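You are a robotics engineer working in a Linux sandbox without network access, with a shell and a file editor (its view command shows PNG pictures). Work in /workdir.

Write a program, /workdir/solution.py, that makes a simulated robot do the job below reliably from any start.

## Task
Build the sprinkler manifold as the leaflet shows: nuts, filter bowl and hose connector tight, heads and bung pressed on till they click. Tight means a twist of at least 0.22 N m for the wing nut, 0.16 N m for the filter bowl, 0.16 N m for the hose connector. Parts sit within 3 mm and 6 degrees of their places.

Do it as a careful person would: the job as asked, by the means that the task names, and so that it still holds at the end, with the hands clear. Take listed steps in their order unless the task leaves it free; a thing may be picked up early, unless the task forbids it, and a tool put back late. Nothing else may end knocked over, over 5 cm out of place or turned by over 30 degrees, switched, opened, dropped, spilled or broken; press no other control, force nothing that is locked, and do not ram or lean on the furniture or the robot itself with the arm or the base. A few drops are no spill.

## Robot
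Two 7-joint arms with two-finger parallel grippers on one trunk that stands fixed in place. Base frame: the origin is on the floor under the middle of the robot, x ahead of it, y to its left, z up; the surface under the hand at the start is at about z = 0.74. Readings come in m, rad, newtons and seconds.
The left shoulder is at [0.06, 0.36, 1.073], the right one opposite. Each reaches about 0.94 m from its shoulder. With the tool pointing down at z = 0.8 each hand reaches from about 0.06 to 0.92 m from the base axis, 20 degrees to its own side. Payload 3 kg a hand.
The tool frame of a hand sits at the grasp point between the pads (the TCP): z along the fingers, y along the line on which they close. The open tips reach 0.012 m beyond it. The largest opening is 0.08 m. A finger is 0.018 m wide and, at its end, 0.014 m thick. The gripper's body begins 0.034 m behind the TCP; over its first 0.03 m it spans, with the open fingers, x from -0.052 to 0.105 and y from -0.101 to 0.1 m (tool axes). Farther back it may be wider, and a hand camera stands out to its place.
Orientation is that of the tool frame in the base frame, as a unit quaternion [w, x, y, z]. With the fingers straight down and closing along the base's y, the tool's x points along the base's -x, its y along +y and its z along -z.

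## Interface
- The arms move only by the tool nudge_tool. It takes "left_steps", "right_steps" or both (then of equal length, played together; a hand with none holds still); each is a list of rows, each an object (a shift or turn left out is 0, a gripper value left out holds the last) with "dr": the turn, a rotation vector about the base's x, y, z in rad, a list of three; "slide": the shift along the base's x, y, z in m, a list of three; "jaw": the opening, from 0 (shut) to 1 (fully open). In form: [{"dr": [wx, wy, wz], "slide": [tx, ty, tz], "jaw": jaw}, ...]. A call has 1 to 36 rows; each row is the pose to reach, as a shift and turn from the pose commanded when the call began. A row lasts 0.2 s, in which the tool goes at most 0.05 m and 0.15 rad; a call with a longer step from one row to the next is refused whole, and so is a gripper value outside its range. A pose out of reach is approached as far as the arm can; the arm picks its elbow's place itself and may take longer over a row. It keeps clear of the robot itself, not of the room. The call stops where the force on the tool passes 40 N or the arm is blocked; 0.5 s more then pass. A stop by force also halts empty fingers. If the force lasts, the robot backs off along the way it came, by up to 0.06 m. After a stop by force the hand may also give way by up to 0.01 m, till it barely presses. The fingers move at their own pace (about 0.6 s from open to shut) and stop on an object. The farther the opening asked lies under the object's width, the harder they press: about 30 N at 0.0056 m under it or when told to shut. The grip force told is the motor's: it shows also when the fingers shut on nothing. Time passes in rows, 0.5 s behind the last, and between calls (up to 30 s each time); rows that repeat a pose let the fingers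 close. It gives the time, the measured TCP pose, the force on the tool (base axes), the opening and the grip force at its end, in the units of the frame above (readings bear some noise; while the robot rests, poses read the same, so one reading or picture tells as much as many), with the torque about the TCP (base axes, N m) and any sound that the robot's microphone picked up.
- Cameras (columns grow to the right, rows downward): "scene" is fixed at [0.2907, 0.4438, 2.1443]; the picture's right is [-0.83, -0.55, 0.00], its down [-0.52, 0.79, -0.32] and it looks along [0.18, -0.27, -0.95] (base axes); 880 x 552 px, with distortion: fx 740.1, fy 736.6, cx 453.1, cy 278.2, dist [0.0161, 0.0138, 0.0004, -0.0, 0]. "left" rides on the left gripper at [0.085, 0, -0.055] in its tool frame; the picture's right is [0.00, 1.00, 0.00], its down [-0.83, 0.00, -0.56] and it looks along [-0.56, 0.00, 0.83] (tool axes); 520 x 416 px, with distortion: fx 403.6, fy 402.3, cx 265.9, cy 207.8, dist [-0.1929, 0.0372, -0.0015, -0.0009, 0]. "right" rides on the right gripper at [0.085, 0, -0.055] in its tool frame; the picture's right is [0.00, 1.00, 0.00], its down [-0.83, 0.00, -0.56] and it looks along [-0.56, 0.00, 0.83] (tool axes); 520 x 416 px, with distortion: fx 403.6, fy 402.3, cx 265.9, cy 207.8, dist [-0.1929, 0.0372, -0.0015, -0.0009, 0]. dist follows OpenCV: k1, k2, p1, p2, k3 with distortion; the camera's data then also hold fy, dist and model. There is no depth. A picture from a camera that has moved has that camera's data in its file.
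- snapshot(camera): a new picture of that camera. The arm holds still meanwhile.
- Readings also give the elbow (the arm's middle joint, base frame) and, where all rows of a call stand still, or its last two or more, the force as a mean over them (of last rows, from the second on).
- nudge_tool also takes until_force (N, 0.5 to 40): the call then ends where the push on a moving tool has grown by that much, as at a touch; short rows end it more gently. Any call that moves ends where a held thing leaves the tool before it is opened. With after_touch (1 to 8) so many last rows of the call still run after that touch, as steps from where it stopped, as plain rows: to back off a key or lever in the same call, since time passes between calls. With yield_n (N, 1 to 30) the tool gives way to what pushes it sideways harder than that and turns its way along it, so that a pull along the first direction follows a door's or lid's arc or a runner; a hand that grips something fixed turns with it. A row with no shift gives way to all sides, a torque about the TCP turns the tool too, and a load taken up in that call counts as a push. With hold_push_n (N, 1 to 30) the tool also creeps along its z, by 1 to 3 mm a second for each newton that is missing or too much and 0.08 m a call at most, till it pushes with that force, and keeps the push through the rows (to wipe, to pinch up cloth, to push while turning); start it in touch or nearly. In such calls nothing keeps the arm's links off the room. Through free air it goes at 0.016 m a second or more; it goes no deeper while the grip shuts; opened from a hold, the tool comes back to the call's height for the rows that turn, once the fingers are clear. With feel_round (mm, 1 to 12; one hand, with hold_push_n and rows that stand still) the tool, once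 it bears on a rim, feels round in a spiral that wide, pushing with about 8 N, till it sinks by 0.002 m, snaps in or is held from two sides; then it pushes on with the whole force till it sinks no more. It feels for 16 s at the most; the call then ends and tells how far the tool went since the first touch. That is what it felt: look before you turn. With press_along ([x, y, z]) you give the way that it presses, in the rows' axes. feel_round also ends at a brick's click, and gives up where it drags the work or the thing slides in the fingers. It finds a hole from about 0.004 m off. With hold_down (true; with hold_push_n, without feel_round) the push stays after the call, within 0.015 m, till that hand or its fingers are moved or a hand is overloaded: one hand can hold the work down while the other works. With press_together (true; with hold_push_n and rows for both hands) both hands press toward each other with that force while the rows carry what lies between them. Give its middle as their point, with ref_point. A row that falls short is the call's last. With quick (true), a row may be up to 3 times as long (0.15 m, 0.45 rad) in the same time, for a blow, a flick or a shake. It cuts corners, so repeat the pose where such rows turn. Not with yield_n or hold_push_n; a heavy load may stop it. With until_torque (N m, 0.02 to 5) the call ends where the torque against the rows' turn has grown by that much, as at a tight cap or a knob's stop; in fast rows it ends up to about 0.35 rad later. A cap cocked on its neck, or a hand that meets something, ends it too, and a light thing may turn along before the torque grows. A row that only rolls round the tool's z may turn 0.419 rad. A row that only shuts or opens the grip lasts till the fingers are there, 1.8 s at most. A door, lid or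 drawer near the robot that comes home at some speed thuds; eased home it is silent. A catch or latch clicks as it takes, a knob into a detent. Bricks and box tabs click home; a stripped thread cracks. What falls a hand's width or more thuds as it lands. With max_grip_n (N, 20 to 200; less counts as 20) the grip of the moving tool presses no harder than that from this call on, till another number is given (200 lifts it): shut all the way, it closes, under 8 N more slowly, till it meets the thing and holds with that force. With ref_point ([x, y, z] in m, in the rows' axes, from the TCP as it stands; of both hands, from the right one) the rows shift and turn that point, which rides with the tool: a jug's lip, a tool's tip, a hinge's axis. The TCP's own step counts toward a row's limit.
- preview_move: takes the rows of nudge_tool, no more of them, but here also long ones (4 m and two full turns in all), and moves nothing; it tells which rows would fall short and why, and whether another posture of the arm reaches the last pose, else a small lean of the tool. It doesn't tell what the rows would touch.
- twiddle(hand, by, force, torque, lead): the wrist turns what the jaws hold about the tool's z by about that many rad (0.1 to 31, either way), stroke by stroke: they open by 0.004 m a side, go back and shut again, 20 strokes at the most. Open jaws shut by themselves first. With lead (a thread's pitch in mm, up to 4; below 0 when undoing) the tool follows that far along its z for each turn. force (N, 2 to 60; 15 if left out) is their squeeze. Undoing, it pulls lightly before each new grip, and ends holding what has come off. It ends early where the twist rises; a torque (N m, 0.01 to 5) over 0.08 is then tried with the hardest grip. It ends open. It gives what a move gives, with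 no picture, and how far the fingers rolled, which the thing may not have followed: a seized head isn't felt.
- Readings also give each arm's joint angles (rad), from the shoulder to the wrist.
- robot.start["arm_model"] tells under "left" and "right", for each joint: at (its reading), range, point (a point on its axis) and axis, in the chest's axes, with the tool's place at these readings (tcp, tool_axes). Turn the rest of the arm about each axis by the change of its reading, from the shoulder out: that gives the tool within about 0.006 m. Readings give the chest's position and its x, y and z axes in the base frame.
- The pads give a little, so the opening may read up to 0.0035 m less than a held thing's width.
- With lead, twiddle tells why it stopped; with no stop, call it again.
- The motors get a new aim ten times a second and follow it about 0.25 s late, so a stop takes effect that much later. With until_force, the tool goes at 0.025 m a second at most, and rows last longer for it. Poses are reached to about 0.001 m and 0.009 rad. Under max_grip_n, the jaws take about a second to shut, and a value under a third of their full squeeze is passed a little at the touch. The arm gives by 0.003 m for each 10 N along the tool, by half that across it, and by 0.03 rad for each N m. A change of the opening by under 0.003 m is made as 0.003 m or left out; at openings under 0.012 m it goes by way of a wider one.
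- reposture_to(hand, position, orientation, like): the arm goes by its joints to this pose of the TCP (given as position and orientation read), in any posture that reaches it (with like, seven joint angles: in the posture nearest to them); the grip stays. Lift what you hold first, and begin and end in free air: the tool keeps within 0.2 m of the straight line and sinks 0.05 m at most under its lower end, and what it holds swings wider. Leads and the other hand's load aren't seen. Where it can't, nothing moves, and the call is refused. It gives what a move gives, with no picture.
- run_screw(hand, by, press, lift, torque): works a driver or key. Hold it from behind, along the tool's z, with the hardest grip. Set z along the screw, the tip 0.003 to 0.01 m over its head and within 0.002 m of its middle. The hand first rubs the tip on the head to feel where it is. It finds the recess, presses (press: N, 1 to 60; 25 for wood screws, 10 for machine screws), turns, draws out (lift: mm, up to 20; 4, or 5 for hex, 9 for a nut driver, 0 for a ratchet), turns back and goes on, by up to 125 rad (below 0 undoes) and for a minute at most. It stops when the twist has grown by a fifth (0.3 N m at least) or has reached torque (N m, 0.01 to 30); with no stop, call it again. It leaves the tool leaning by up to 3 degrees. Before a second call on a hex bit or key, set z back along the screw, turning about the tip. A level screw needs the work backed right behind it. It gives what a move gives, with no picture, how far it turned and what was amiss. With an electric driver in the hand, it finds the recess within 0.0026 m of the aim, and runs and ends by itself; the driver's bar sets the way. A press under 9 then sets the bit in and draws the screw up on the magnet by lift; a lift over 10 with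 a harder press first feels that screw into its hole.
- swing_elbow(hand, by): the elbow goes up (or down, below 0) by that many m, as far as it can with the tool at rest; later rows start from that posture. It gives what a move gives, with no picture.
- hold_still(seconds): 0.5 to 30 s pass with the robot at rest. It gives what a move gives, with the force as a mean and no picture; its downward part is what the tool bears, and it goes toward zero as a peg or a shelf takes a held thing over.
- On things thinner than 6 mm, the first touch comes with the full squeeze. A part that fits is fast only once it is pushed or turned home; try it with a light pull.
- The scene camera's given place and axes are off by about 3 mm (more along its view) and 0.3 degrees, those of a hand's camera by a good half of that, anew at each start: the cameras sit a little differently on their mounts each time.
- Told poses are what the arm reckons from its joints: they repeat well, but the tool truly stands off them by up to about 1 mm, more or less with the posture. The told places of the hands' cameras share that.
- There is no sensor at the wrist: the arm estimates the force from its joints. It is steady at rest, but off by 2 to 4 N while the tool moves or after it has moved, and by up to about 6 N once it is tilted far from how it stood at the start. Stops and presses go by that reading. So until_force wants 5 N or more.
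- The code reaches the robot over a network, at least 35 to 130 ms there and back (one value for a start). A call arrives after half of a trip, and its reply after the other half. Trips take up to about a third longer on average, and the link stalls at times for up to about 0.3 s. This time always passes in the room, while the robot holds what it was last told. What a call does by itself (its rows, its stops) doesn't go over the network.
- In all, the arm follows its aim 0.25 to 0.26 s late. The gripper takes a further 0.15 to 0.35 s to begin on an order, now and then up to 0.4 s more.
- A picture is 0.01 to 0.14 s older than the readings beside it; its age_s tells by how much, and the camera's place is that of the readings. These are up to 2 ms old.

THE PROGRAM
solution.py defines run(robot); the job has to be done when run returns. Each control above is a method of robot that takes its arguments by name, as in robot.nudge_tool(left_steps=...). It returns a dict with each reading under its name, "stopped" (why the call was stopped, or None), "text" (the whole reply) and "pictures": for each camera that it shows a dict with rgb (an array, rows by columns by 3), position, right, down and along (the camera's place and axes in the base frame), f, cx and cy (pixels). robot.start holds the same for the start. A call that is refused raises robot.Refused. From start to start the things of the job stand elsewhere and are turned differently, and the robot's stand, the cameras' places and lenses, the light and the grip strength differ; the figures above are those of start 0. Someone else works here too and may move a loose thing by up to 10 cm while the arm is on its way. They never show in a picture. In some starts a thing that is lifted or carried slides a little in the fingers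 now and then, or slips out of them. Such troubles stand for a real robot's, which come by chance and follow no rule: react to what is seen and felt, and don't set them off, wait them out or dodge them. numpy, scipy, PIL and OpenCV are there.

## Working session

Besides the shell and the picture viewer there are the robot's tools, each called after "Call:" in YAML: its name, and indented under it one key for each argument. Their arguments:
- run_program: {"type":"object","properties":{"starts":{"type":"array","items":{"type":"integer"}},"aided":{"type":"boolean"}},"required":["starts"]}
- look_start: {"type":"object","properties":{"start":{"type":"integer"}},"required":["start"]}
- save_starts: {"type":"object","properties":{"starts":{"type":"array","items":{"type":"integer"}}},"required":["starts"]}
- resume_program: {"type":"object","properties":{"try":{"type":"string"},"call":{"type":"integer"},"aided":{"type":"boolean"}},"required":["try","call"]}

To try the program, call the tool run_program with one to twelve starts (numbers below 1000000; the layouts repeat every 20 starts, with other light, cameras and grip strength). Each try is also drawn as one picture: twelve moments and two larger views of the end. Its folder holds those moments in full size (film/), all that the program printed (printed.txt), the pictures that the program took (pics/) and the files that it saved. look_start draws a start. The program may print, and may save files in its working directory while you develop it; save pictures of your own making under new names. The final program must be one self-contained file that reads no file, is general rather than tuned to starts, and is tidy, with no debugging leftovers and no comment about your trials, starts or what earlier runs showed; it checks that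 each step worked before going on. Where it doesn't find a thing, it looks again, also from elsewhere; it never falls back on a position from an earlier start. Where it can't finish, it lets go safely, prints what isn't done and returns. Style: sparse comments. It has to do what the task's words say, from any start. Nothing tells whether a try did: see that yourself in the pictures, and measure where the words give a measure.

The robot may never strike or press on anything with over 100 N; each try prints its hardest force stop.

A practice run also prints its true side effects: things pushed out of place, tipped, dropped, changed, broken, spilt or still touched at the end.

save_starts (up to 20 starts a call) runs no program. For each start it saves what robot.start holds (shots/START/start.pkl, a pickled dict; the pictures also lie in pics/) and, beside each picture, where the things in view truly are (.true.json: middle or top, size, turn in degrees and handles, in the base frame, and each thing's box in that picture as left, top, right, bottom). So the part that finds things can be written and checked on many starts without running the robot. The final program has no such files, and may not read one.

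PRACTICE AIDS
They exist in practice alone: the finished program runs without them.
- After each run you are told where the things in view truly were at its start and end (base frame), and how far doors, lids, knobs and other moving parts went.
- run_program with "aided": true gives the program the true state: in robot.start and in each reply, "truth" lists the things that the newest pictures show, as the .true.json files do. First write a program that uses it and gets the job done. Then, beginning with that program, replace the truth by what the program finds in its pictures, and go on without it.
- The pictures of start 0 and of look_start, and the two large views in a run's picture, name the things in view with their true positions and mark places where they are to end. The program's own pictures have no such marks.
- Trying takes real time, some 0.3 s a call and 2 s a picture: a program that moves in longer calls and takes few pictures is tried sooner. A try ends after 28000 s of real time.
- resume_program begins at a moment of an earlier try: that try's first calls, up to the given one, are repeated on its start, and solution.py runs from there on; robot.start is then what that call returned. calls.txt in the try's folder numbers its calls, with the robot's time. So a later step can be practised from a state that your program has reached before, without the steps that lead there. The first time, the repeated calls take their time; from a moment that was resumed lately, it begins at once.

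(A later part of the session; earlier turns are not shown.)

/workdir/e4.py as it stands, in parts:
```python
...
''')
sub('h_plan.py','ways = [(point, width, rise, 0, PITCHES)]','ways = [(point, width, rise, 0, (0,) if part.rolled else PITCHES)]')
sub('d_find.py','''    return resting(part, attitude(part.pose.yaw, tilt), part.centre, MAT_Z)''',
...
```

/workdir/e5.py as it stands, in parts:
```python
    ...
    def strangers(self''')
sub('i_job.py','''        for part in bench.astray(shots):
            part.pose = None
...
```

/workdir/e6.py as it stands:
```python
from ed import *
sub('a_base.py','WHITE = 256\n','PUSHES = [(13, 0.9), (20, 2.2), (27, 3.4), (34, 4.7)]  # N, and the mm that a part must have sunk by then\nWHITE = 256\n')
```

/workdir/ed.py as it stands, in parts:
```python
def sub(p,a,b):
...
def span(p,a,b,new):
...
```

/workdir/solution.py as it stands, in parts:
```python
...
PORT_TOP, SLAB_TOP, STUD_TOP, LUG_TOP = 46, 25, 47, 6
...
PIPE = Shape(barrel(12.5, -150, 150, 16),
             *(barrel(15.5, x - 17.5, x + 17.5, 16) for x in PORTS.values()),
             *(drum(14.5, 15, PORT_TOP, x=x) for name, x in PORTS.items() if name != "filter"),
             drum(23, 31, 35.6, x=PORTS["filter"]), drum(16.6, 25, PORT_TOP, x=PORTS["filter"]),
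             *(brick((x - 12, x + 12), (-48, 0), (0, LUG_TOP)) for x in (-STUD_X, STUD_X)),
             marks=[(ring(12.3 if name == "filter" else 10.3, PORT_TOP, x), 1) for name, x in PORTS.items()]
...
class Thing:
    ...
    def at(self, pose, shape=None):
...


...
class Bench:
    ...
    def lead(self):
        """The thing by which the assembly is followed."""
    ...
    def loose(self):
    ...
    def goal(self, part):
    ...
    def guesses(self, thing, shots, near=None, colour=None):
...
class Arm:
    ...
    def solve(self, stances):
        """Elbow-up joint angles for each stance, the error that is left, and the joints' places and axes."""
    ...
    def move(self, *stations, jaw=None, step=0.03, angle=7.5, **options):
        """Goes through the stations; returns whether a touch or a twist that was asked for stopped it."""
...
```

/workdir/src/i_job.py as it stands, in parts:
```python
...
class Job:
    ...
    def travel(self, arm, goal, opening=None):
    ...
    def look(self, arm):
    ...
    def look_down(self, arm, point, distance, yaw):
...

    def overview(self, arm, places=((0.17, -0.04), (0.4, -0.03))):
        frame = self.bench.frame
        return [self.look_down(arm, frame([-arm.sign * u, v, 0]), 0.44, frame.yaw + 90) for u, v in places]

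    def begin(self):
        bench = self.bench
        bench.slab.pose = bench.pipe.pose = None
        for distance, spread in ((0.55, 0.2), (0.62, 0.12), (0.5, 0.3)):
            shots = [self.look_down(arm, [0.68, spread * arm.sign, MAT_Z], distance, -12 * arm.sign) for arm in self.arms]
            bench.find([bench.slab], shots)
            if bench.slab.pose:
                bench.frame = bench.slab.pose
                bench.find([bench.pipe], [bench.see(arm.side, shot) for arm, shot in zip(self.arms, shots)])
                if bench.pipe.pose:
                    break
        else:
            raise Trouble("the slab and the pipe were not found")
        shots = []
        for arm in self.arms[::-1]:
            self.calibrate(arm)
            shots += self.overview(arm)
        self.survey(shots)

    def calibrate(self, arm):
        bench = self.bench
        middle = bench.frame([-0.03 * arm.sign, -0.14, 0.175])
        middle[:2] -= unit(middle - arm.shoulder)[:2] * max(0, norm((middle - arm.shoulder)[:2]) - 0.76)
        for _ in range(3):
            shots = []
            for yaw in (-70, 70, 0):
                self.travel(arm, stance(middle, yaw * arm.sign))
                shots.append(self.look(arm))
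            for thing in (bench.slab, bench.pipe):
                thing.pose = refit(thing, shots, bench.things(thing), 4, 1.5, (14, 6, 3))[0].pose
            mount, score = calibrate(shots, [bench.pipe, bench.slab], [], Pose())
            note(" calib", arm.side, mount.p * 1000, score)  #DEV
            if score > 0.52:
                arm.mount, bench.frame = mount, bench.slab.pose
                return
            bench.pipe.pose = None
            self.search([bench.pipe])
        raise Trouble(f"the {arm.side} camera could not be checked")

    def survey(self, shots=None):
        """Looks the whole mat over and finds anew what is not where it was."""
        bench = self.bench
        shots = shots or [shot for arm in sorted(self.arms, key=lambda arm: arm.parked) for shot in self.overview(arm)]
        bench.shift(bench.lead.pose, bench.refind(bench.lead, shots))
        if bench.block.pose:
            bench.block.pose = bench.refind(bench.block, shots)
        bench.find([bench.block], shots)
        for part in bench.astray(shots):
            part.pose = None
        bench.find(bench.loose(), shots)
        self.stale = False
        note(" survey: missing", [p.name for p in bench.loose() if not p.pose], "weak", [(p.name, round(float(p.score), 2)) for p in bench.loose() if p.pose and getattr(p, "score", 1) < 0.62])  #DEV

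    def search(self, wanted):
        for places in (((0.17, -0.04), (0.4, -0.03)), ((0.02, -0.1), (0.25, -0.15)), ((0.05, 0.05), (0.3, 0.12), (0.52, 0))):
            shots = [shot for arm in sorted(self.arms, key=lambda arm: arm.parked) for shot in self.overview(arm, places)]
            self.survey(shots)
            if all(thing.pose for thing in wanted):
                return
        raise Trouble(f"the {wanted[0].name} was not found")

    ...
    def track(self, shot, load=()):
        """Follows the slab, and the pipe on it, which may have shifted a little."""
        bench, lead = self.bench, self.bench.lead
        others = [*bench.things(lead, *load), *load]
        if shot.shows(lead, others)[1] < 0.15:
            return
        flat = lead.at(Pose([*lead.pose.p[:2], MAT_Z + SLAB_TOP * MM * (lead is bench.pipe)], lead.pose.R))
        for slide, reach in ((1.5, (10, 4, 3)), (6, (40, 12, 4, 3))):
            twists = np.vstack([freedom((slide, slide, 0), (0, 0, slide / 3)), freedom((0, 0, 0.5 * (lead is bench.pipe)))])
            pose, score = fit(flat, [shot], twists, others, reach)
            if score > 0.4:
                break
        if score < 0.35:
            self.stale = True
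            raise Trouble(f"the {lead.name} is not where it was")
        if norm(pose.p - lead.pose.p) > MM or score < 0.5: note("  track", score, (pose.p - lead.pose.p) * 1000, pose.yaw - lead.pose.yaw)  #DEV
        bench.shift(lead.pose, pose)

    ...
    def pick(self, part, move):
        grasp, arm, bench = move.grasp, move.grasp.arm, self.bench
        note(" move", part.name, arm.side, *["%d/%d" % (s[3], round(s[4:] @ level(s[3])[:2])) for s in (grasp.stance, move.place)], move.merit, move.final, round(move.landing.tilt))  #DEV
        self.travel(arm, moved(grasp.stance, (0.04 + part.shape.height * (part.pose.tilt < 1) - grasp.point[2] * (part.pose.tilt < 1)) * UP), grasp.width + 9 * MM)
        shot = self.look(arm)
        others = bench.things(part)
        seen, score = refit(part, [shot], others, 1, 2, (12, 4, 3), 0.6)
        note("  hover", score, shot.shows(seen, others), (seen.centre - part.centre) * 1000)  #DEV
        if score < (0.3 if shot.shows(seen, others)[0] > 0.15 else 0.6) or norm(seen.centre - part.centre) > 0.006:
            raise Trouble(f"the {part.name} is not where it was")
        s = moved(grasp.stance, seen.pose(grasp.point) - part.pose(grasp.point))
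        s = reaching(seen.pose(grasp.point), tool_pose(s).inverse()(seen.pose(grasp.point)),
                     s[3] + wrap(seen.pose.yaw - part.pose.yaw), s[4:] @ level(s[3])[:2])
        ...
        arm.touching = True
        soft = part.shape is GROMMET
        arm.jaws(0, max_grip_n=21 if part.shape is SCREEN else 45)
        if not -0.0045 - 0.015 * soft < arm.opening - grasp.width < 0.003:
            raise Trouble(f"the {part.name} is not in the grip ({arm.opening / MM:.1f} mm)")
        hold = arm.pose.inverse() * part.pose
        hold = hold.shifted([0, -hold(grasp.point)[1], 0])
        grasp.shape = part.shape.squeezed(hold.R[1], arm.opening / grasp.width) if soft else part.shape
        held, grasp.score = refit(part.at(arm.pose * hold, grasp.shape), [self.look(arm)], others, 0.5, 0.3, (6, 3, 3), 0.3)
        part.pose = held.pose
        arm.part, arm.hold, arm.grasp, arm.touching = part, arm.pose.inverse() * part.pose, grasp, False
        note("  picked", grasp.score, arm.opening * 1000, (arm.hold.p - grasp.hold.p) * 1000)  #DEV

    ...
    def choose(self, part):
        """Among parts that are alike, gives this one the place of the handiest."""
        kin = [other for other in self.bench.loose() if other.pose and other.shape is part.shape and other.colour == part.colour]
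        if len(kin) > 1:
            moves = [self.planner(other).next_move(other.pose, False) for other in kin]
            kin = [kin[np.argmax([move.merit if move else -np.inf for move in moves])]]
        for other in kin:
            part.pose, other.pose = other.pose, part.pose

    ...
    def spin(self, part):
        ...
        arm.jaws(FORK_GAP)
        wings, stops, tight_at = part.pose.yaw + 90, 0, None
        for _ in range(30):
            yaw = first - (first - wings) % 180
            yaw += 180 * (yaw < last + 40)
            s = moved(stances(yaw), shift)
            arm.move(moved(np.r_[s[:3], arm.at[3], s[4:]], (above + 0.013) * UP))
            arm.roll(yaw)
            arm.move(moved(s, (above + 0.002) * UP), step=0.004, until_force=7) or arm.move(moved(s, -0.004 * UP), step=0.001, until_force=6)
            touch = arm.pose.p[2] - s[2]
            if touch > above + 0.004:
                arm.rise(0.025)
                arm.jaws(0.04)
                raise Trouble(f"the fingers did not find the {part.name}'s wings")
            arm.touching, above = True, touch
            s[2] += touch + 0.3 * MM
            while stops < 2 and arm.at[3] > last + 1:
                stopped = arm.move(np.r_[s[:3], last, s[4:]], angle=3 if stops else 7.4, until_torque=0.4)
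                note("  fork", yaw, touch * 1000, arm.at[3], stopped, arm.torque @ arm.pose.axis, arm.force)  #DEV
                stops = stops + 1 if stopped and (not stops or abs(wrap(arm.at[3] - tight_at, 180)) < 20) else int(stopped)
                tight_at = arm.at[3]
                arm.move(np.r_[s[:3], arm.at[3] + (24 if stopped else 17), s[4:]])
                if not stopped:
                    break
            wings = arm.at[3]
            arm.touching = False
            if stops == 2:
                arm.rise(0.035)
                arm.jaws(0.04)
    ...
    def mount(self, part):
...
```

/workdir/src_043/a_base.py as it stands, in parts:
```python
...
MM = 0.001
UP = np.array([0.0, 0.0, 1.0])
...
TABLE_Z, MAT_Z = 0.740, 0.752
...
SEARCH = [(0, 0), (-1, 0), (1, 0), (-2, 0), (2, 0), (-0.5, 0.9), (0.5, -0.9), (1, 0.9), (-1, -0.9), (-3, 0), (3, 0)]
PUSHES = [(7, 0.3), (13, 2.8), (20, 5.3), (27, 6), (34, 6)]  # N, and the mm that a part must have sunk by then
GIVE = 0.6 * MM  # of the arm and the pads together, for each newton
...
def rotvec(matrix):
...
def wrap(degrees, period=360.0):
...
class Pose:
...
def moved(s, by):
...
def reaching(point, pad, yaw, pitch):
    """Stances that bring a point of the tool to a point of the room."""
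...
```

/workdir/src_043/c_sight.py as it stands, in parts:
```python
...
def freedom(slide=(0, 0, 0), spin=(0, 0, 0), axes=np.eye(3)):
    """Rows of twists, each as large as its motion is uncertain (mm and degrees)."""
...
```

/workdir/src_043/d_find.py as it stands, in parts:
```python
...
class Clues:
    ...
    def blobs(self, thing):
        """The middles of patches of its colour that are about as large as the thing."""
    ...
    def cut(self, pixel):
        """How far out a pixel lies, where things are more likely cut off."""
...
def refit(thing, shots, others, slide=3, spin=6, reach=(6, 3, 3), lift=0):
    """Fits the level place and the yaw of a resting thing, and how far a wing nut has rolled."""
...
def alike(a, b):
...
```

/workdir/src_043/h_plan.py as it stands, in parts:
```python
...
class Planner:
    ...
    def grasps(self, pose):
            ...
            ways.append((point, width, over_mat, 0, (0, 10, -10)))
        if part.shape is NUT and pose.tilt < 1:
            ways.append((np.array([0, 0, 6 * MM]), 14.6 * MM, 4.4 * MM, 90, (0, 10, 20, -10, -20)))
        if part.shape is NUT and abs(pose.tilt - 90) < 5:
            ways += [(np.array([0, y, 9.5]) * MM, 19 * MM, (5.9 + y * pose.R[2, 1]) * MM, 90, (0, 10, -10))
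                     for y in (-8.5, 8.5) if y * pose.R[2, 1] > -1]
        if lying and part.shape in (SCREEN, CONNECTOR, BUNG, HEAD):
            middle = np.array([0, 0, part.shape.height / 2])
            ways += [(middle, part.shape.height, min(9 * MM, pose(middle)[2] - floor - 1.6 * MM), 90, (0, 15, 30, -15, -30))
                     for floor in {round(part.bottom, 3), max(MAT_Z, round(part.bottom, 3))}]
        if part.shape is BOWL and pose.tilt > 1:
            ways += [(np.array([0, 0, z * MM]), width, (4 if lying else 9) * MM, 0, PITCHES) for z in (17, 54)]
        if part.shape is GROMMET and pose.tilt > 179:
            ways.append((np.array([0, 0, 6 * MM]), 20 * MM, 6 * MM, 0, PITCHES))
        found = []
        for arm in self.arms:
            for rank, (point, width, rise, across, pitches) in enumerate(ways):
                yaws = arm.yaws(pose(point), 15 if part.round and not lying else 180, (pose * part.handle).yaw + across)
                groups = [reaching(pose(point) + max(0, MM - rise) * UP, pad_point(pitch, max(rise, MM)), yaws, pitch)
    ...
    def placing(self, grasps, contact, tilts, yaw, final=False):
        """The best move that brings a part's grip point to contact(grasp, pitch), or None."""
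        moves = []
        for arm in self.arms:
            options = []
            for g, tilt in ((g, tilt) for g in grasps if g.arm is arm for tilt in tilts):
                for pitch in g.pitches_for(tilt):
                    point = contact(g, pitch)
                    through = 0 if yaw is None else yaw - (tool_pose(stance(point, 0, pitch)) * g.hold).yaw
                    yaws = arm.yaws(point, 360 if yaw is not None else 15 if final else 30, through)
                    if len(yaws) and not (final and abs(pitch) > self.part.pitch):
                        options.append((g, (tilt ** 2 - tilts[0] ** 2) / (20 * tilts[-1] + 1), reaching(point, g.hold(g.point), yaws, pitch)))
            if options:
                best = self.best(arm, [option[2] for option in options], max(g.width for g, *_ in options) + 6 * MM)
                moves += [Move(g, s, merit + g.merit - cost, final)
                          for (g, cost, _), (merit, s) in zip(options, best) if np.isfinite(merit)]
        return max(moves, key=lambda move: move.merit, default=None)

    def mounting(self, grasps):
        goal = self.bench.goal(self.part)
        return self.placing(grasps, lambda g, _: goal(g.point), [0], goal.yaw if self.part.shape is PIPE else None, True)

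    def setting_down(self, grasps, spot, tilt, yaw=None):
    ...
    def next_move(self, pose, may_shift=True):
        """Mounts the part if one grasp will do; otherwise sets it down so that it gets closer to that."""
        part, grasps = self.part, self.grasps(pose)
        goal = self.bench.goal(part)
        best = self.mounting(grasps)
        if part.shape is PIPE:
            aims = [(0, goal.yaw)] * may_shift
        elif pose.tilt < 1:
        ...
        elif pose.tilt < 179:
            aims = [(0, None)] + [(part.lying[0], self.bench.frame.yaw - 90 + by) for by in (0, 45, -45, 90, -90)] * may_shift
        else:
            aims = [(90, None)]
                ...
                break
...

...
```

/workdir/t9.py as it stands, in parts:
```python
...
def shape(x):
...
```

```bash
cd /workdir && cat src/c_sight.py src/d_find.py
```

```text
# ---------------------------------------------------------------- pictures and model fits

def twisted(pose, twist, pivot):
    R = turn(twist[3:])
    return Pose(R @ (pose.p - pivot) + pivot + twist[:3], R @ pose.R)


def freedom(slide=(0, 0, 0), spin=(0, 0, 0), axes=np.eye(3)):
    """Rows of twists, each as large as its motion is uncertain (mm and degrees)."""
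    rows = np.kron(np.eye(2), axes.T) * np.r_[np.array(slide) * MM, np.radians(spin)][:, None]
    return rows[norm(rows) > 0]


def hinged(twists, thing, point):
    """The same turns, but about a point of a thing instead of its centre."""
    return np.hstack([np.cross(twists[:, 3:], thing.centre - thing.pose(point)), twists[:, 3:]])


def leaning(thing):
    """The ways in which a riser can lean in its grommet."""
    return hinged(freedom(spin=np.array([1.5, 1.5, 0]) * thing.is_riser), thing, [0, 0, 0.012])


def covered(points, eye, things, margin):
    hidden = np.zeros(len(points), bool)
    for thing in things:
        back = thing.pose.inverse()
        hidden |= thing.shape.hides(back(points), back(eye), margin)
    return hidden


class Shot:
    def __init__(self, picture, mount=Pose(), blinds=()):
        axes = np.column_stack([picture[key] for key in ("right", "down", "along")])
        self.told = Pose(picture["position"], Rotation.from_matrix(axes).as_matrix())
        self.pose = self.told * mount
        self.K = np.array([[picture["f"], 0, picture["cx"]], [0, picture["fy"], picture["cy"]], [0, 0, 1]])
        self.dist = np.array(picture["dist"], float)
        self.rgb = np.ascontiguousarray(picture["rgb"])
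        self.size = self.rgb.shape[1::-1]
        self.blinds = list(blinds)
        soft = cv2.GaussianBlur(np.sqrt(self.rgb.astype(np.float32) + 4), (0, 0), 0.7)
        self.slopes = [cv2.Scharr(soft, -1, dx, 1 - dx) / 32 for dx in (1, 0)]
        self.bench, self.colours = None, {}

    def project(self, points):
        local = self.pose.inverse()(points)
        xy = local[..., :2] / np.maximum(local[..., 2:], 0.005)
        xy = xy / np.maximum(1, norm(xy)[..., None] / 1.3)
        x, y = xy[..., 0], xy[..., 1]
        k1, k2, p1, p2, k3 = self.dist
        r = x * x + y * y
        gain = 1 + r * (k1 + r * (k2 + r * k3))
        bent = [x * gain + 2 * p1 * x * y + p2 * (r + 2 * x * x), y * gain + p1 * (r + 2 * y * y) + 2 * p2 * x * y]
        return np.stack(bent, -1) * np.diag(self.K)[:2] + self.K[:2, 2]

    def rays(self, pixels):
        xy = cv2.undistortPoints(np.array(pixels, float).reshape(-1, 1, 2), self.K, self.dist)[:, 0]
        return (np.c_[xy, np.ones(len(xy))] @ self.pose.R.T).reshape(np.shape(pixels)[:-1] + (3,))

    def ground(self, pixels, z):
        rays = self.rays(pixels)
        return self.pose.p + rays * (z - self.pose.p[2]) / np.minimum(rays[..., 2:], -0.01)

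    def inside(self, pixels, border=2):
        return ((pixels >= border) & (pixels < np.array(self.size) - 1 - border)).all(-1)

    def faces(self, thing):
        corners = thing.pose(thing.shape.corners[::3])
        return self.inside(self.project(corners)).any() and self.pose.inverse()(corners)[:, 2].min() > 0.02

    def clear(self, points, things):
        return ~(covered(points, self.pose.p, things, -0.3 * MM) | covered(points, self.pose.p, self.blinds, MM))

    def shows(self, thing, others):
        """The share of a thing's visible surface that has its colour, and the share of its front that is visible."""
        points = thing.pose(thing.shape.skin)
        points = points[~covered(points, self.pose.p, [thing], -0.3 * MM)]
        pixels = self.project(points)
        keep = self.inside(pixels) & self.clear(points, others)
        columns, rows = pixels[keep].round().astype(int).T
        inner = cv2.erode(self.draw([thing]).astype(np.uint8), np.ones((3, 3)))[rows, columns] > 0
        return self.colours[thing.colour][rows, columns][inner].sum() / max(1, inner.sum()), keep.mean()

    def draw(self, things, grow=0, corner=0, size=None):
        mask = np.zeros((self.size if size is None else size)[::-1], np.uint8)
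        for thing in things:
            pixels = (16 * (self.project(thing.pose(thing.shape.corners)) - corner)).round().astype(np.int32)
            for piece in np.split(pixels, np.cumsum([len(piece) for piece in thing.shape.pieces])[:-1]):
                cv2.fillConvexPoly(mask, cv2.convexHull(piece), 1, shift=4)
        return (cv2.dilate(mask, np.ones((2 * grow + 1,) * 2, np.uint8)) if grow else mask) > 0

    def contour(self, thing, others):
        """Visible edge points of a thing: in space, in the picture, and their normals there."""
        points, ways = thing.shape.outline(thing.pose.inverse()(self.pose.p))
        points, ways = thing.pose(points), ways @ thing.pose.R.T
        keep = self.inside(self.project(points), 3)
        points, ways = points[keep], ways[keep]
        keep = self.clear(points, [thing, *others])
        points, ways = points[keep], ways[keep]
        pixels = self.project(points)
        return points, pixels, unit(self.project(points + ways * 1e-4) - pixels)[:, ::-1] * [1, -1]

    def edginess(self, pixels, normals, offsets):
        spots = (pixels[:, None] + normals[:, None] * offsets[:, None]).astype(np.float32)
        gx, gy = (cv2.remap(g, spots, None, cv2.INTER_CUBIC, borderMode=cv2.BORDER_CONSTANT) for g in self.slopes)
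        nx, ny = normals[:, 0, None, None], normals[:, 1, None, None]
        across = norm(gx * nx + gy * ny)
        strength = across - 0.6 * norm(gx * ny - gy * nx) - 0.5 * gaussian_filter1d(across, 7, axis=1)
        return np.maximum(strength, 0)

    def shifts(self, points, normals, twists, pivot):
        """How far each twist moves each point along its normal, in pixels."""
        moves = twists[:, None, :3] + np.cross(twists[:, None, 3:], points - pivot)
        return (((self.project(points + moves * 0.01) - self.project(points)) * normals).sum(-1) / 0.01).T


def align(strength, offsets, J, before, noise=2.0):
    """The step that brings contour points onto edges, and how well they then lie there."""
    step = np.zeros(J.shape[1])
    peak = strength / (strength.max(1, keepdims=True) + 0.12)
    if offsets[-1] > 3:
        n, some = min(3, len(step) - 1), np.arange(0, len(J), len(J) // 200 + 1)
        span = np.minimum(offsets[-1] / np.maximum(np.abs(J[:, :n]).max(0), 1e-6), 4)
        grids = [np.linspace(-1, 1, count) for count in (21, 21, 11)[:n]]
        trials = np.stack(np.meshgrid(*grids), -1).reshape(-1, n) * span
        cells = ((trials @ J[some, :n].T - offsets[0]) * 2).round().astype(int).clip(0, len(offsets) - 1)
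        votes = gaussian_filter1d(peak, 2, axis=1)[some, cells].mean(1)
        step[:n] = trials[np.argmax(votes - 0.002 * ((trials + before[:n]) ** 2).sum(1))]
    for width in (2.0, 1.6, 1.3, 1.1, 1.0, 0.9, 0.8, 0.8, 0.8, 0.8):
        weights = peak ** 2 * np.exp(-0.5 * ((offsets - (J @ step)[:, None]) / width) ** 2)
        total = weights.sum(1) + 1e-9
        trust = total / (total + 0.5) / noise ** 2
        step = np.linalg.solve((J.T * trust) @ J + np.eye(len(step)), (J.T * trust) @ (weights @ offsets / total) - before)
    cells = ((J @ step - offsets[0]) * 2).round().astype(int).clip(0, len(offsets) - 1)
    found = strength[np.arange(len(J)), cells]
    return step, found / (found + 0.1)


def fit(thing, shots, twists, others=(), reach=(8, 3, 3)):
    """Moves a thing within its freedom till its edges lie on those seen; returns pose and score.

    A small thing may also swell a little, so that its size is not taken for its distance.
    """
    pivot, total, score = thing.centre, np.zeros(len(twists)), 0.0
    pose, swell = thing.pose, 0.03 * (thing.shape.radius < 0.08)
    for pixels_off in reach:
        offsets = np.arange(-pixels_off, pixels_off + 0.1, 0.5)
        strengths, Js = [], []
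        for shot in shots:
            points, pixels, normals = shot.contour(thing.at(pose), others)
            if len(points):
                outward = ((pixels - shot.project(pose(thing.shape.middle))) * normals).sum(1)
                strengths.append(shot.edginess(pixels, normals, offsets))
                Js.append(np.c_[shot.shifts(points, normals, twists, pivot), swell * outward])
        count = sum(map(len, Js))
        if count < 12:
            return thing.pose, 0.0
        step, found = align(np.vstack(strengths), offsets, np.vstack(Js), np.r_[total, 0], max(2, count ** 0.5 / 4))
        total, score = total + step[:-1], found.mean()
        pose = twisted(thing.pose, total @ twists, pivot)
    return pose, score


def calibrate(shots, things, others, mount):
    """Finds how a hand camera sits from pictures taken with the wrist turned; also moves the things."""
    lens = freedom((1.7, 1.7, 2.2), (0.17, 0.17, 0.17))
    loose = freedom((5, 5, 0), (0, 0, 2))
    starts, pivots = [t.pose for t in things], [t.centre for t in things]
    total, scores = np.zeros(6 + 3 * len(things)), []
    total[:6] = np.r_[mount.p, rotvec(mount.R)] / np.diag(lens)
    for pixels_off in (7, 5, 3, 3, 3):
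        offsets = np.arange(-pixels_off, pixels_off + 0.1, 0.5)
        strengths, Js = [], []
        for shot in shots:
            for k, thing in enumerate(things):
                points, pixels, normals = shot.contour(thing, [t for t in [*things, *others] if t is not thing])
                if len(points):
                    J = np.zeros((len(points), len(total)))
                    J[:, :6] = -shot.shifts(points, normals, lens @ np.kron(np.eye(2), shot.told.R.T), shot.told.p)
                    J[:, 6 + 3 * k:9 + 3 * k] = shot.shifts(points, normals, loose, pivots[k])
                    strengths.append(shot.edginess(pixels, normals, offsets))
                    Js.append(J)
        step, found = align(np.vstack(strengths), offsets, np.vstack(Js), total)
        scores = [part.mean() for part in np.split(found, np.cumsum([len(J) for J in Js])[:-1])]
        total = total + step
        mount = twisted(Pose(), total[:6] @ lens, np.zeros(3))
        for shot in shots:
            shot.pose = shot.told * mount
        for k, thing in enumerate(things):
            thing.pose = twisted(starts[k], total[6 + 3 * k:9 + 3 * k] @ loose, pivots[k])
    return mount, min(scores)


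# ---------------------------------------------------------------- finding things

def unclipped(rgb, mat):
    """Restores the channels in which the mat is overexposed from its blue."""
    lost = (rgb > WHITE) & ((rgb[..., 2:] < min(WHITE, 1.28 * mat[2])) | (mat[2] > 0.96 * WHITE))
    return np.where(lost, np.maximum(rgb, rgb[..., 2:] * mat / mat[2]), rgb)


def colour_classes(rgb, mat):
    """Sorts pixels by their tint and lightness against the mat's."""
    tone = np.log(rgb / mat)
    light, red, blue = tone[..., 1], tone[..., 0] - tone[..., 1], tone[..., 2] - tone[..., 1]
    plain = (blue < 0.33) & (np.abs(red) < 0.22)
    neutral, dull = plain & (blue - red > 0.075), plain & (blue - red > -0.12)
    orange = (red > 0.27) & (blue < -0.2) & (red - blue > 0.58)
    around = cv2.medianBlur(np.uint8(np.clip(128 + 100 * light[::4, ::4], 0, 255)), 25)
    shaded = dull & (light < cv2.resize(around / 100 - 1.28, light.shape[::-1]) - 0.22)
    black = (dull & (light < -0.85)) | (neutral & (light < -0.7))
    doubtful = (neutral | (shaded & (blue - red > -0.05))) & (light > -1.0)
    return dict(red=(red > 0.38) & (red + blue > 0.4), green=(red < -0.22) & (blue < -0.1),
                blue=(red < -0.15) & (blue > 0.33), orange=orange,
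                yellow=(red + blue < -0.1) & (np.abs(red) < 0.24),
                brown=(red + 0.7 * blue > 0.08) & (red < 0.42) & (light < -0.25) & ~orange,
                wood=(red > 0.06) & (red < 0.3) & (blue < 0),
                pale=(neutral | (shaded & (blue - red > 0.035))) & (light > -1.0),
                black=black, doubtful=doubtful, dim=black | doubtful)


MISTAKEN_FOR = dict(pale=("pale", "black", "brown", "blue"), dim=("pale", "black", "brown", "blue", "wood"),
                    black=("pale", "black", "brown", "wood"), brown=("wood", "orange", "red"), wood=("brown", "orange"))


class Clues:
    """What a picture says of where a thing of some colour may be, given the things that are known."""

    def __init__(self, shot, colour, known):
        self.shot = shot
        blind = shot.draw(shot.blinds, 3) | ~shot.bench
        similar = MISTAKEN_FOR.get(colour, ())
        self.mine = shot.colours[colour] & ~blind & ~shot.draw([t for t in known if t.colour in (None, *similar)], 2)
        self.other = ~(self.mine | blind | shot.draw(known, 2) | (shot.colours["doubtful"] & bool(similar)))

    def window(self, thing, spare):
        """The thing's outline in a window round it, and the picture's clues there."""
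        pixels = self.shot.project(thing.pose(thing.shape.corners))
        border = int(spare * np.ptp(pixels, axis=0).min()) + 2
        low, high = pixels.min(0).astype(int) - border, pixels.max(0).astype(int) + border + 1
        clues = np.zeros((2, *(high - low)[::-1]), bool)
        (left, top), (right, bottom) = np.clip([low, high], 0, self.shot.size)
        if left < right and top < bottom:
            for copy, whole in zip(clues, (self.mine, self.other)):
                copy[top - low[1]:bottom - low[1], left - low[0]:right - low[0]] = whole[top:bottom, left:right]
        return self.shot.draw([thing], 0, low, high - low), *clues, border

    def count(self, thing):
        """Pixels of its colour and of others within its outline, of its colour just outside, and in all."""
        if not self.shot.faces(thing):
            return np.zeros(4)
        inside, mine, other, border = self.window(thing, 0.25)
        near = cv2.dilate(inside.astype(np.uint8), np.ones((2 * border - 1,) * 2, np.uint8)) > 0
        return np.array([(inside & mine).sum(), (inside & other).sum(), (near & ~inside & mine).sum(), inside.sum()])

    def slide(self, thing):
        """Shifts a thing to where its outline covers the most of its colour; also tells how much that is."""
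        inside, mine, other, border = self.window(thing, 0.6)
        pattern = inside[border:-border, border:-border].astype(np.float32)
        votes = cv2.matchTemplate(mine.astype(np.float32) - other, pattern, cv2.TM_CCORR)
        shifts = np.stack(np.meshgrid(*[np.arange(-border, border + 1)] * 2), -1).reshape(-1, 2)
        shift = shifts[np.argmax(votes.ravel() - 0.02 * norm(shifts))]
        goal = self.shot.ground(self.shot.project(thing.centre) + shift, thing.centre[2])
        return votes.max(), thing.at(thing.pose.shifted(goal - thing.centre))

    def blobs(self, thing):
        """The middles of patches of its colour that are about as large as the thing."""
        _, _, stats, middles = cv2.connectedComponentsWithStats(self.mine.astype(np.uint8))
        areas, middles = stats[1:, 4], middles[1:]
        distance = norm(self.shot.ground(middles, MAT_Z + 0.02) - self.shot.pose.p) if len(areas) else 0
        areas = areas * (distance / self.shot.K[0, 0]) ** 2
        a, b, c = np.sort(np.ptp(thing.shape.corners, axis=0))
        fitting = (areas > 0.2 * a * b) & (areas < 4 * b * c)
        return [(self, pixel, self.shot.ground(pixel, MAT_Z + 0.015)) for pixel in middles[fitting]]

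    def cut(self, pixel):
        """How far out a pixel lies, where things are more likely cut off."""
        return np.abs(pixel / self.shot.size - (0.5, 0.42)).max()


def overlap(thing, clues):
    """How well outline and colour agree, and the largest share of the thing that a picture shows."""
    counts = np.array([c.count(thing) for c in clues])
    shares = counts / np.maximum(counts[:, 3:], 1)
    hit, missed, beside, _ = shares.sum(0)
    return hit / (hit + missed + beside + 0.05), (shares[:, 0] + shares[:, 1]).max()


def resting(thing, R, centre, support):
    z = support - ((thing.shape.corners - thing.shape.middle) @ R[2]).min()
    return thing.at(Pose(np.array([*centre[:2], z]) - R @ thing.shape.middle, R))


def settled(part):
    """A part as it comes to rest on the mat."""
    tilt = min((0, *part.lying, 180), key=lambda tilt: abs(tilt - part.pose.tilt))
    roll = about_z(19 * (part.shape is NUT and tilt == 90))
    return resting(part, attitude(part.pose.yaw, tilt) @ roll, part.centre, MAT_Z)


def rests(thing):
    """The attitudes in which a thing may lie about."""
    if not isinstance(thing, Part):
        return attitude(range(-118, -60, 4), 0)
    if thing.shape is PIPE:
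        return attitude(range(0, 360, 5), 0)
    ends = (0,) if thing.shape is SCREEN or thing.is_riser else (0, 180)
    ways = [attitude([0] if thing.round else range(0, 180, 15), tilt) for tilt in ends]
    ways += [attitude(range(0, 360, 15), tilt) for tilt in thing.lying]
    if thing.shape is NUT:
        ways += [ways[-1] @ about_z(20), ways[-1] @ about_z(-20), attitude(range(0, 360, 15), 121)]
    return np.vstack(ways)


def refit(thing, shots, others, slide=3, spin=6, reach=(6, 3, 3), lift=0):
    """Fits the level place and the yaw of a resting thing, and how far a wing nut has rolled."""
    turning = thing.pose.tilt % 179.9 > 1 or not thing.round
    twists = freedom((slide, slide, 0), (0, 0, spin * turning))
    if thing.shape is NUT and abs(thing.pose.tilt - 90) < 1:
        twists = np.vstack([twists, freedom(spin=(0, 0, spin), axes=thing.pose.R)])
    pose, score = fit(thing, shots, np.vstack([twists, freedom((0, 0, lift))]), others, reach)
    return thing.at(pose), score


def candidates(thing, clues, known, supports, near):
    """Scored guesses for a thing, one for each patch of its colour."""
    found, spent = [], []
    for c, pixel, place in sorted((blob for c in clues for blob in c.blobs(thing)), key=lambda blob: blob[0].cut(blob[1])):
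        if near is not None and norm((place - near)[:2]) > 0.035 + thing.shape.radius:
            continue
        if any(c.shot.draw([guess], 3)[int(pixel[1]), int(pixel[0])] for guess in spent):
            continue
        guesses = []
        for R in rests(thing):
            rough = resting(thing, R, place, MAT_Z)
            rough = resting(thing, R, c.shot.ground(pixel, rough.centre[2]), MAT_Z)
            for support in supports(rough, 0.025):
                centre = c.shot.ground(pixel, rough.centre[2] + support - MAT_Z)
                guesses.append(c.slide(resting(thing, R, centre, support)))
        guesses.sort(key=lambda pair: -pair[0])
        guesses = [c.slide(guess)[1] for rank, (_, guess) in enumerate(guesses) if rank < 14 or
                   (guess.pose.tilt % 179.9 < 1 and thing.round)]
        guesses = [guess for guess in guesses if np.isclose(supports(guess, 0.006), guess.bottom, atol=MM).any()]
        guesses = sorted(((overlap(guess, clues)[0], guess) for guess in guesses), key=lambda pair: -pair[0])
        tried, scored = [], []
        for agreement, guess in guesses:
            if len(tried) < 5 and agreement > max(0.33, guesses[0][0] - 0.25) and not any(alike(guess, t) for t in tried):
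                tried.append(guess)
                scored.append(judged(guess, clues, known))
        if scored:
            found.append(max(scored, key=lambda pair: pair[0]))
            spent += [found[-1][1]] * bool(found[-1][0] > 0.5 and thing.shape.radius < 0.08)
    return found


def judged(guess, clues, known, **options):
    guess, edges = refit(guess, [c.shot for c in clues if c.shot.faces(guess)], known, **options)
    agreement, shown = overlap(guess, clues)
    return (agreement + edges) / 2 * min(1, shown / 0.6), guess


def right_way_round(bowl, shots, known):
    """A lying bowl, with its closed end told by the ribs there."""
    def ribbing(shot, low):
        toward = heading(bowl.pose.inverse()(shot.pose.p))
        points = (20.5 * level(toward + np.arange(-60, 61)) + np.arange(low, low + 18)[:, None, None] * UP) * MM
        grey = np.sqrt(shot.rgb.mean(2, dtype=np.float32))
        profile = cv2.remap(grey, shot.project(bowl.pose(points)).astype(np.float32), None, cv2.INTER_LINEAR).mean(0)
        return np.abs(profile - gaussian_filter1d(profile, 3)).mean()

    yaw = bowl.pose.yaw + 180 * (sum(ribbing(shot, 8) - ribbing(shot, 38) for shot in shots) > 0)
    starts = [resting(bowl, attitude(yaw, 90), bowl.centre + off * MM * level(yaw), bowl.bottom) for off in (-5, 0, 5)]
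    return max((refit(start, shots, known) for start in starts), key=lambda pair: pair[1])[0]


def alike(a, b):
    period = 180 if a.shape is NUT and a.pose.tilt % 179.9 < 1 else 360
    return (abs(a.centre[2] - b.centre[2]) < MM and norm(a.pose.R[2] - b.pose.R[2]) < 0.05
            and abs(wrap(a.pose.yaw - b.pose.yaw, period)) < np.degrees(0.011 / a.shape.radius))
```

```bash
cd /workdir && sed -n '73,200p' src/e_bench.py
```

```text
    def stud(self, nut, shot, load=()):
        """How far a nut's stud is seen from where it is thought to be, and how well it is seen."""
        stud = Thing("stud", STUD, self.goal(nut))
        pose, score = fit(stud, [shot], freedom((0.7, 0.7, 0)), [*self.things(self.slab, *load), *load])
        return pose.p - stud.pose.p, score

    def on_studs(self, shot):
        return max(self.stud(part, shot)[1] for part in self.parts if part.shape is NUT) > 0.5

    def shift(self, old, new):
        """Moves the slab with all that is mounted on it, as one of these has moved."""
        change = Pose(new.p, about_z(new.yaw - old.yaw)) * Pose(-old.p)
        for thing in (self.slab, *(part for part in self.parts if part.mounted)):
            thing.pose = change * thing.pose

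    def refind(self, thing, shots):
        """The pose of the slab or the block, found anew if it is not where it was."""
        known = self.things(thing)
        score, _ = judged(thing, [Clues(shot, thing.colour, known) for shot in shots], known, slide=1, spin=0.5)
        better = [guess for other, guess in self.guesses(thing, shots) if other > max(0.5, score + 0.04)]
        if better or score < 0.6: note("  refind", thing.name, score, [(g.pose.p - thing.pose.p) * 1000 for g in better[:1]])  #DEV
        return better[0].pose if better else thing.pose

    def strangers(self, shots, near):
        """Whether the shots agree that something unknown lies near a place."""
        places = []
        for shot in shots:
            odd = np.any([shot.colours[part.colour] for part in self.parts[1:]], axis=0) & shot.bench
            odd &= ~shot.draw(self.things() + shot.blinds, 9)
            _, _, stats, middles = cv2.connectedComponentsWithStats(cv2.erode(odd.astype(np.uint8), np.ones((3, 3))))
            for area, place in zip(stats[1:, 4], shot.ground(middles, MAT_Z + 0.01)[1:]):
                if area * (norm(place - shot.pose.p) / shot.K[0, 0]) ** 2 > 110e-6 and norm(place - near) < 0.13:
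                    places.append(place)
        if places: note("  strangers", self.frame.inverse()(places) * 1000)  #DEV
        return bool(places)

    def supports(self, thing, doubt):
        """Heights on which a thing may rest, when its place is known to within some doubt."""
        if not isinstance(thing, Part):
            return [MAT_Z]
        if thing.mounted:
            return [MAT_Z + SLAB_TOP * MM]
        sunk = thing.is_riser and thing.pose.tilt < 1
        heights = []
        for pose, half, top in ((self.block.pose, (0.085, 0.025), 6 if sunk else 24),
                                (self.slab.pose, (0.17, 0.055), SLAB_TOP), (self.frame, (0.45, 1), 0)):
            beyond = (np.abs(pose.inverse()(thing.centre)[:2]) - half).max() if pose else 1
            if beyond < doubt:
                heights.append(MAT_Z + top * MM)
            if beyond < -doubt:
                return heights
        return heights + [TABLE_Z]

    def find(self, wanted, shots, least=0.5):
        """Places the wanted things that the shots show, the surest first."""
        for bar in (0.7, 0.62, least):
            missing = [thing for thing in wanted if not thing.pose]
            guesses, taken = [], []
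            for shape, colour in dict.fromkeys((thing.shape, thing.colour) for thing in missing):
                kin = [thing for thing in missing if thing.shape is shape and thing.colour == colour]
                guesses += [(score, guess, kin) for score, guess in self.guesses(kin[0], shots)]
            for score, guess, kin in sorted(guesses, key=lambda entry: -entry[0]):
                free = [thing for thing in kin if not thing.pose]
                if score > (bar if taken else least) and free and not any(same_patch(guess, t, shots) for t in taken):
                    free[0].pose = guess.pose
                    free[0].score = score  #DEV
                    taken.append(free[0])
            if not taken:
                break

    def guesses(self, thing, shots, near=None, colour=None):
        known = self.things(thing)
        clues = [Clues(shot, colour or thing.colour, known) for shot in shots]
        found = candidates(thing, clues, known, self.supports, near)
        if thing.is_riser and self.block.pose:
            for hole in self.block.pose([(x, 0, 6 * MM) for x in (-0.06, 0, 0.06)]):
                if near is None or norm((hole - near)[:2]) < 0.03:
                    found.append(judged(thing.at(Pose(hole)), clues, known))
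        return sorted(found, key=lambda pair: -pair[0])


def same_patch(a, b, shots):
    if norm(a.centre - b.centre) > a.shape.radius + b.shape.radius + 0.03:
        return False
    masks = [(shot.draw([a]), shot.draw([b])) for shot in shots if shot.faces(a) and shot.faces(b)]
    return bool(masks) and min((m & n).sum() / max(1, min(m.sum(), n.sum())) for m, n in masks) > 0.45
```

```bash
cd /workdir && cat > e7.py <<'EOF'
from ed import *
sub('c_sight.py',"""        step = np.linalg.solve((J.T * trust) @ J + np.eye(len(step)), (J.T * trust) @ (weights @ offsets / total) - before)
""","""        weighted = J.T * trust
        step = np.linalg.solve(weighted @ J + np.eye(len(step)), weighted @ (weights @ offsets / total) - before)
""")
sub('c_sight.py',"def calibrate(shots, things, others, mount):","def calibrate(shots, things):")
sub('c_sight.py',"""    total, scores = np.zeros(6 + 3 * len(things)), []
    total[:6] = np.r_[mount.p, rotvec(mount.R)] / np.diag(lens)
""","""    total = np.zeros(6 + 3 * len(things))
""")
sub('c_sight.py',"[t for t in [*things, *others] if t is not thing]","[other for other in things if other is not thing]")
sub('i_job.py',"calibrate(shots, [bench.pipe, bench.slab], [], Pose())","calibrate(shots, [bench.pipe, bench.slab])")
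sub('d_find.py',"""    for c, pixel, place in sorted((blob for c in clues for blob in c.blobs(thing)), key=lambda blob: blob[0].cut(blob[1])):
""","""    blobs = [blob for c in clues for blob in c.blobs(thing)]
    for c, pixel, place in sorted(blobs, key=lambda blob: blob[0].cut(blob[1])):
""")
sub('d_find.py',"""            if len(tried) < 5 and agreement > max(0.33, guesses[0][0] - 0.25) and not any(alike(guess, t) for t in tried):
""","""            likely = agreement > max(0.33, guesses[0][0] - 0.25)
            if likely and len(tried) < 5 and not any(alike(guess, other) for other in tried):
""")
sub('h_plan.py',"""            ways += [(middle, part.shape.height, min(9 * MM, pose(middle)[2] - floor - 1.6 * MM), 90, (0, 15, 30, -15, -30))
                     for floor in {round(part.bottom, 3), max(MAT_Z, round(part.bottom, 3))}]
""","""            for floor in {round(part.bottom, 3), max(MAT_Z, round(part.bottom, 3))}:
                depth = min(9 * MM, pose(middle)[2] - floor - 1.6 * MM)
                ways.append((middle, part.shape.height, depth, 90, (0, 15, 30, -15, -30)))
""")
sub('h_plan.py',"""                        options.append((g, (tilt ** 2 - tilts[0] ** 2) / (20 * tilts[-1] + 1), reaching(point, g.hold(g.point), yaws, pitch)))
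""","""                        cost = (tilt ** 2 - tilts[0] ** 2) / (20 * tilts[-1] + 1)
                        options.append((g, cost, reaching(point, g.hold(g.point), yaws, pitch)))
""")
sub('h_plan.py',"""        return self.placing(grasps, lambda g, _: goal(g.point), [0], goal.yaw if self.part.shape is PIPE else None, True)
""","""        yaw = goal.yaw if self.part.shape is PIPE else None
        return self.placing(grasps, lambda g, _: goal(g.point), [0], yaw, True)
""")
sub('h_plan.py',"""            aims = [(0, None)] + [(part.lying[0], self.bench.frame.yaw - 90 + by) for by in (0, 45, -45, 90, -90)] * may_shift
""","""            lying = [(part.lying[0], self.bench.frame.yaw - 90 + by) for by in (0, 45, -45, 90, -90)]
            aims = [(0, None)] + lying * may_shift
""")
sub('i_job.py',"""            shots = [self.look_down(arm, [0.68, spread * arm.sign, MAT_Z], distance, -12 * arm.sign) for arm in self.arms]
""","""            shots = [self.look_down(arm, [0.68, spread * arm.sign, MAT_Z], distance, -12 * arm.sign)
                     for arm in self.arms]
""")
sub('a_base.py',"PUSHES = ","OVERVIEWS = [((0.17, -0.04), (0.4, -0.03)), ((0.02, -0.1), (0.25, -0.15)), ((0.05, 0.05), (0.3, 0.12), (0.52, 0))]\nPUSHES = ")
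sub('i_job.py',"def overview(self, arm, places=((0.17, -0.04), (0.4, -0.03))):","def overview(self, arm, places):")
sub('i_job.py',"""    def begin(self):""","""    def overviews(self, places):
        return [shot for arm in sorted(self.arms, key=lambda arm: arm.parked) for shot in self.overview(arm, places)]

    def begin(self):""")
sub('i_job.py',"shots += self.overview(arm)","shots += self.overview(arm, OVERVIEWS[0])")
sub('i_job.py',"shots = shots or [shot for arm in sorted(self.arms, key=lambda arm: arm.parked) for shot in self.overview(arm)]","shots = shots or self.overviews(OVERVIEWS[0])")
span('i_job.py',"        for places in (((0.17","            if all(thing.pose for thing in wanted)","""        for places in OVERVIEWS:
            self.survey(self.overviews(places))
""")
sub('i_job.py',"""            twists = np.vstack([freedom((slide, slide, 0), (0, 0, slide / 3)), freedom((0, 0, 0.5 * (lead is bench.pipe)))])
""","""            twists = np.vstack([freedom((slide, slide, 0), (0, 0, slide / 3)), freedom((0, 0, 0.5 * raised))])
""")
sub('i_job.py',"""        flat = lead.at(Pose([*lead.pose.p[:2], MAT_Z + SLAB_TOP * MM * (lead is bench.pipe)], lead.pose.R))
""","""        raised = lead is bench.pipe
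        flat = lead.at(Pose([*lead.pose.p[:2], MAT_Z + SLAB_TOP * MM * raised], lead.pose.R))
""")
sub('i_job.py',"""        self.travel(arm, moved(grasp.stance, (0.04 + part.shape.height * (part.pose.tilt < 1) - grasp.point[2] * (part.pose.tilt < 1)) * UP), grasp.width + 9 * MM)
""","""        hover = 0.04 + (part.shape.height - grasp.point[2]) * (part.pose.tilt < 1)
        self.travel(arm, moved(grasp.stance, hover * UP), grasp.width + 9 * MM)
""")
sub('i_job.py',"""        held, grasp.score = refit(part.at(arm.pose * hold, grasp.shape), [self.look(arm)], others, 0.5, 0.3, (6, 3, 3), 0.3)
""","""        held = part.at(arm.pose * hold, grasp.shape)
        held, grasp.score = refit(held, [self.look(arm)], others, 0.5, 0.3, (6, 3, 3), 0.3)
""")
sub('i_job.py',"""        kin = [other for other in self.bench.loose() if other.pose and other.shape is part.shape and other.colour == part.colour]
""","""        kin = [other for other in self.bench.loose()
               if other.pose and other.shape is part.shape and other.colour == part.colour]
""")
sub('i_job.py',"""            arm.move(moved(s, (above + 0.002) * UP), step=0.004, until_force=7) or arm.move(moved(s, -0.004 * UP), step=0.001, until_force=6)
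""","""            if not arm.move(moved(s, (above + 0.002) * UP), step=0.004, until_force=7):
                arm.move(moved(s, -0.004 * UP), step=0.001, until_force=6)
""")
sub('i_job.py',"""                stops = stops + 1 if stopped and (not stops or abs(wrap(arm.at[3] - tight_at, 180)) < 20) else int(stopped)
""","""                same_place = stops and abs(wrap(arm.at[3] - tight_at, 180)) < 20
                stops = stops + 1 if stopped and same_place else int(stopped)
""")
EOF
python3 e7.py && ./build.sh final && awk 'length>120' solution.py | wc -l && ./py t6.py 3 && ./build.sh && cat cfg.json
```

```text
0
3 [ 0.65 -0.01] 20s left wing nut: l -20/-38>-120/28 m4.8 @-121,-151 t24 FORK ('r', 10, 155) | right wing nut: l 101/-20>-90/35 m2.9 @-262,99 t35 FORK NONE | filter bowl: l -138/-38>-90/40 m1.7 @-356,100 t11 TURN ('r', -10, 110, -40) | hose connector: l 47/-51>-120/36 m4.7 @-119,-152 t3 TURN ('l', 10, -55, -140)
{}
```

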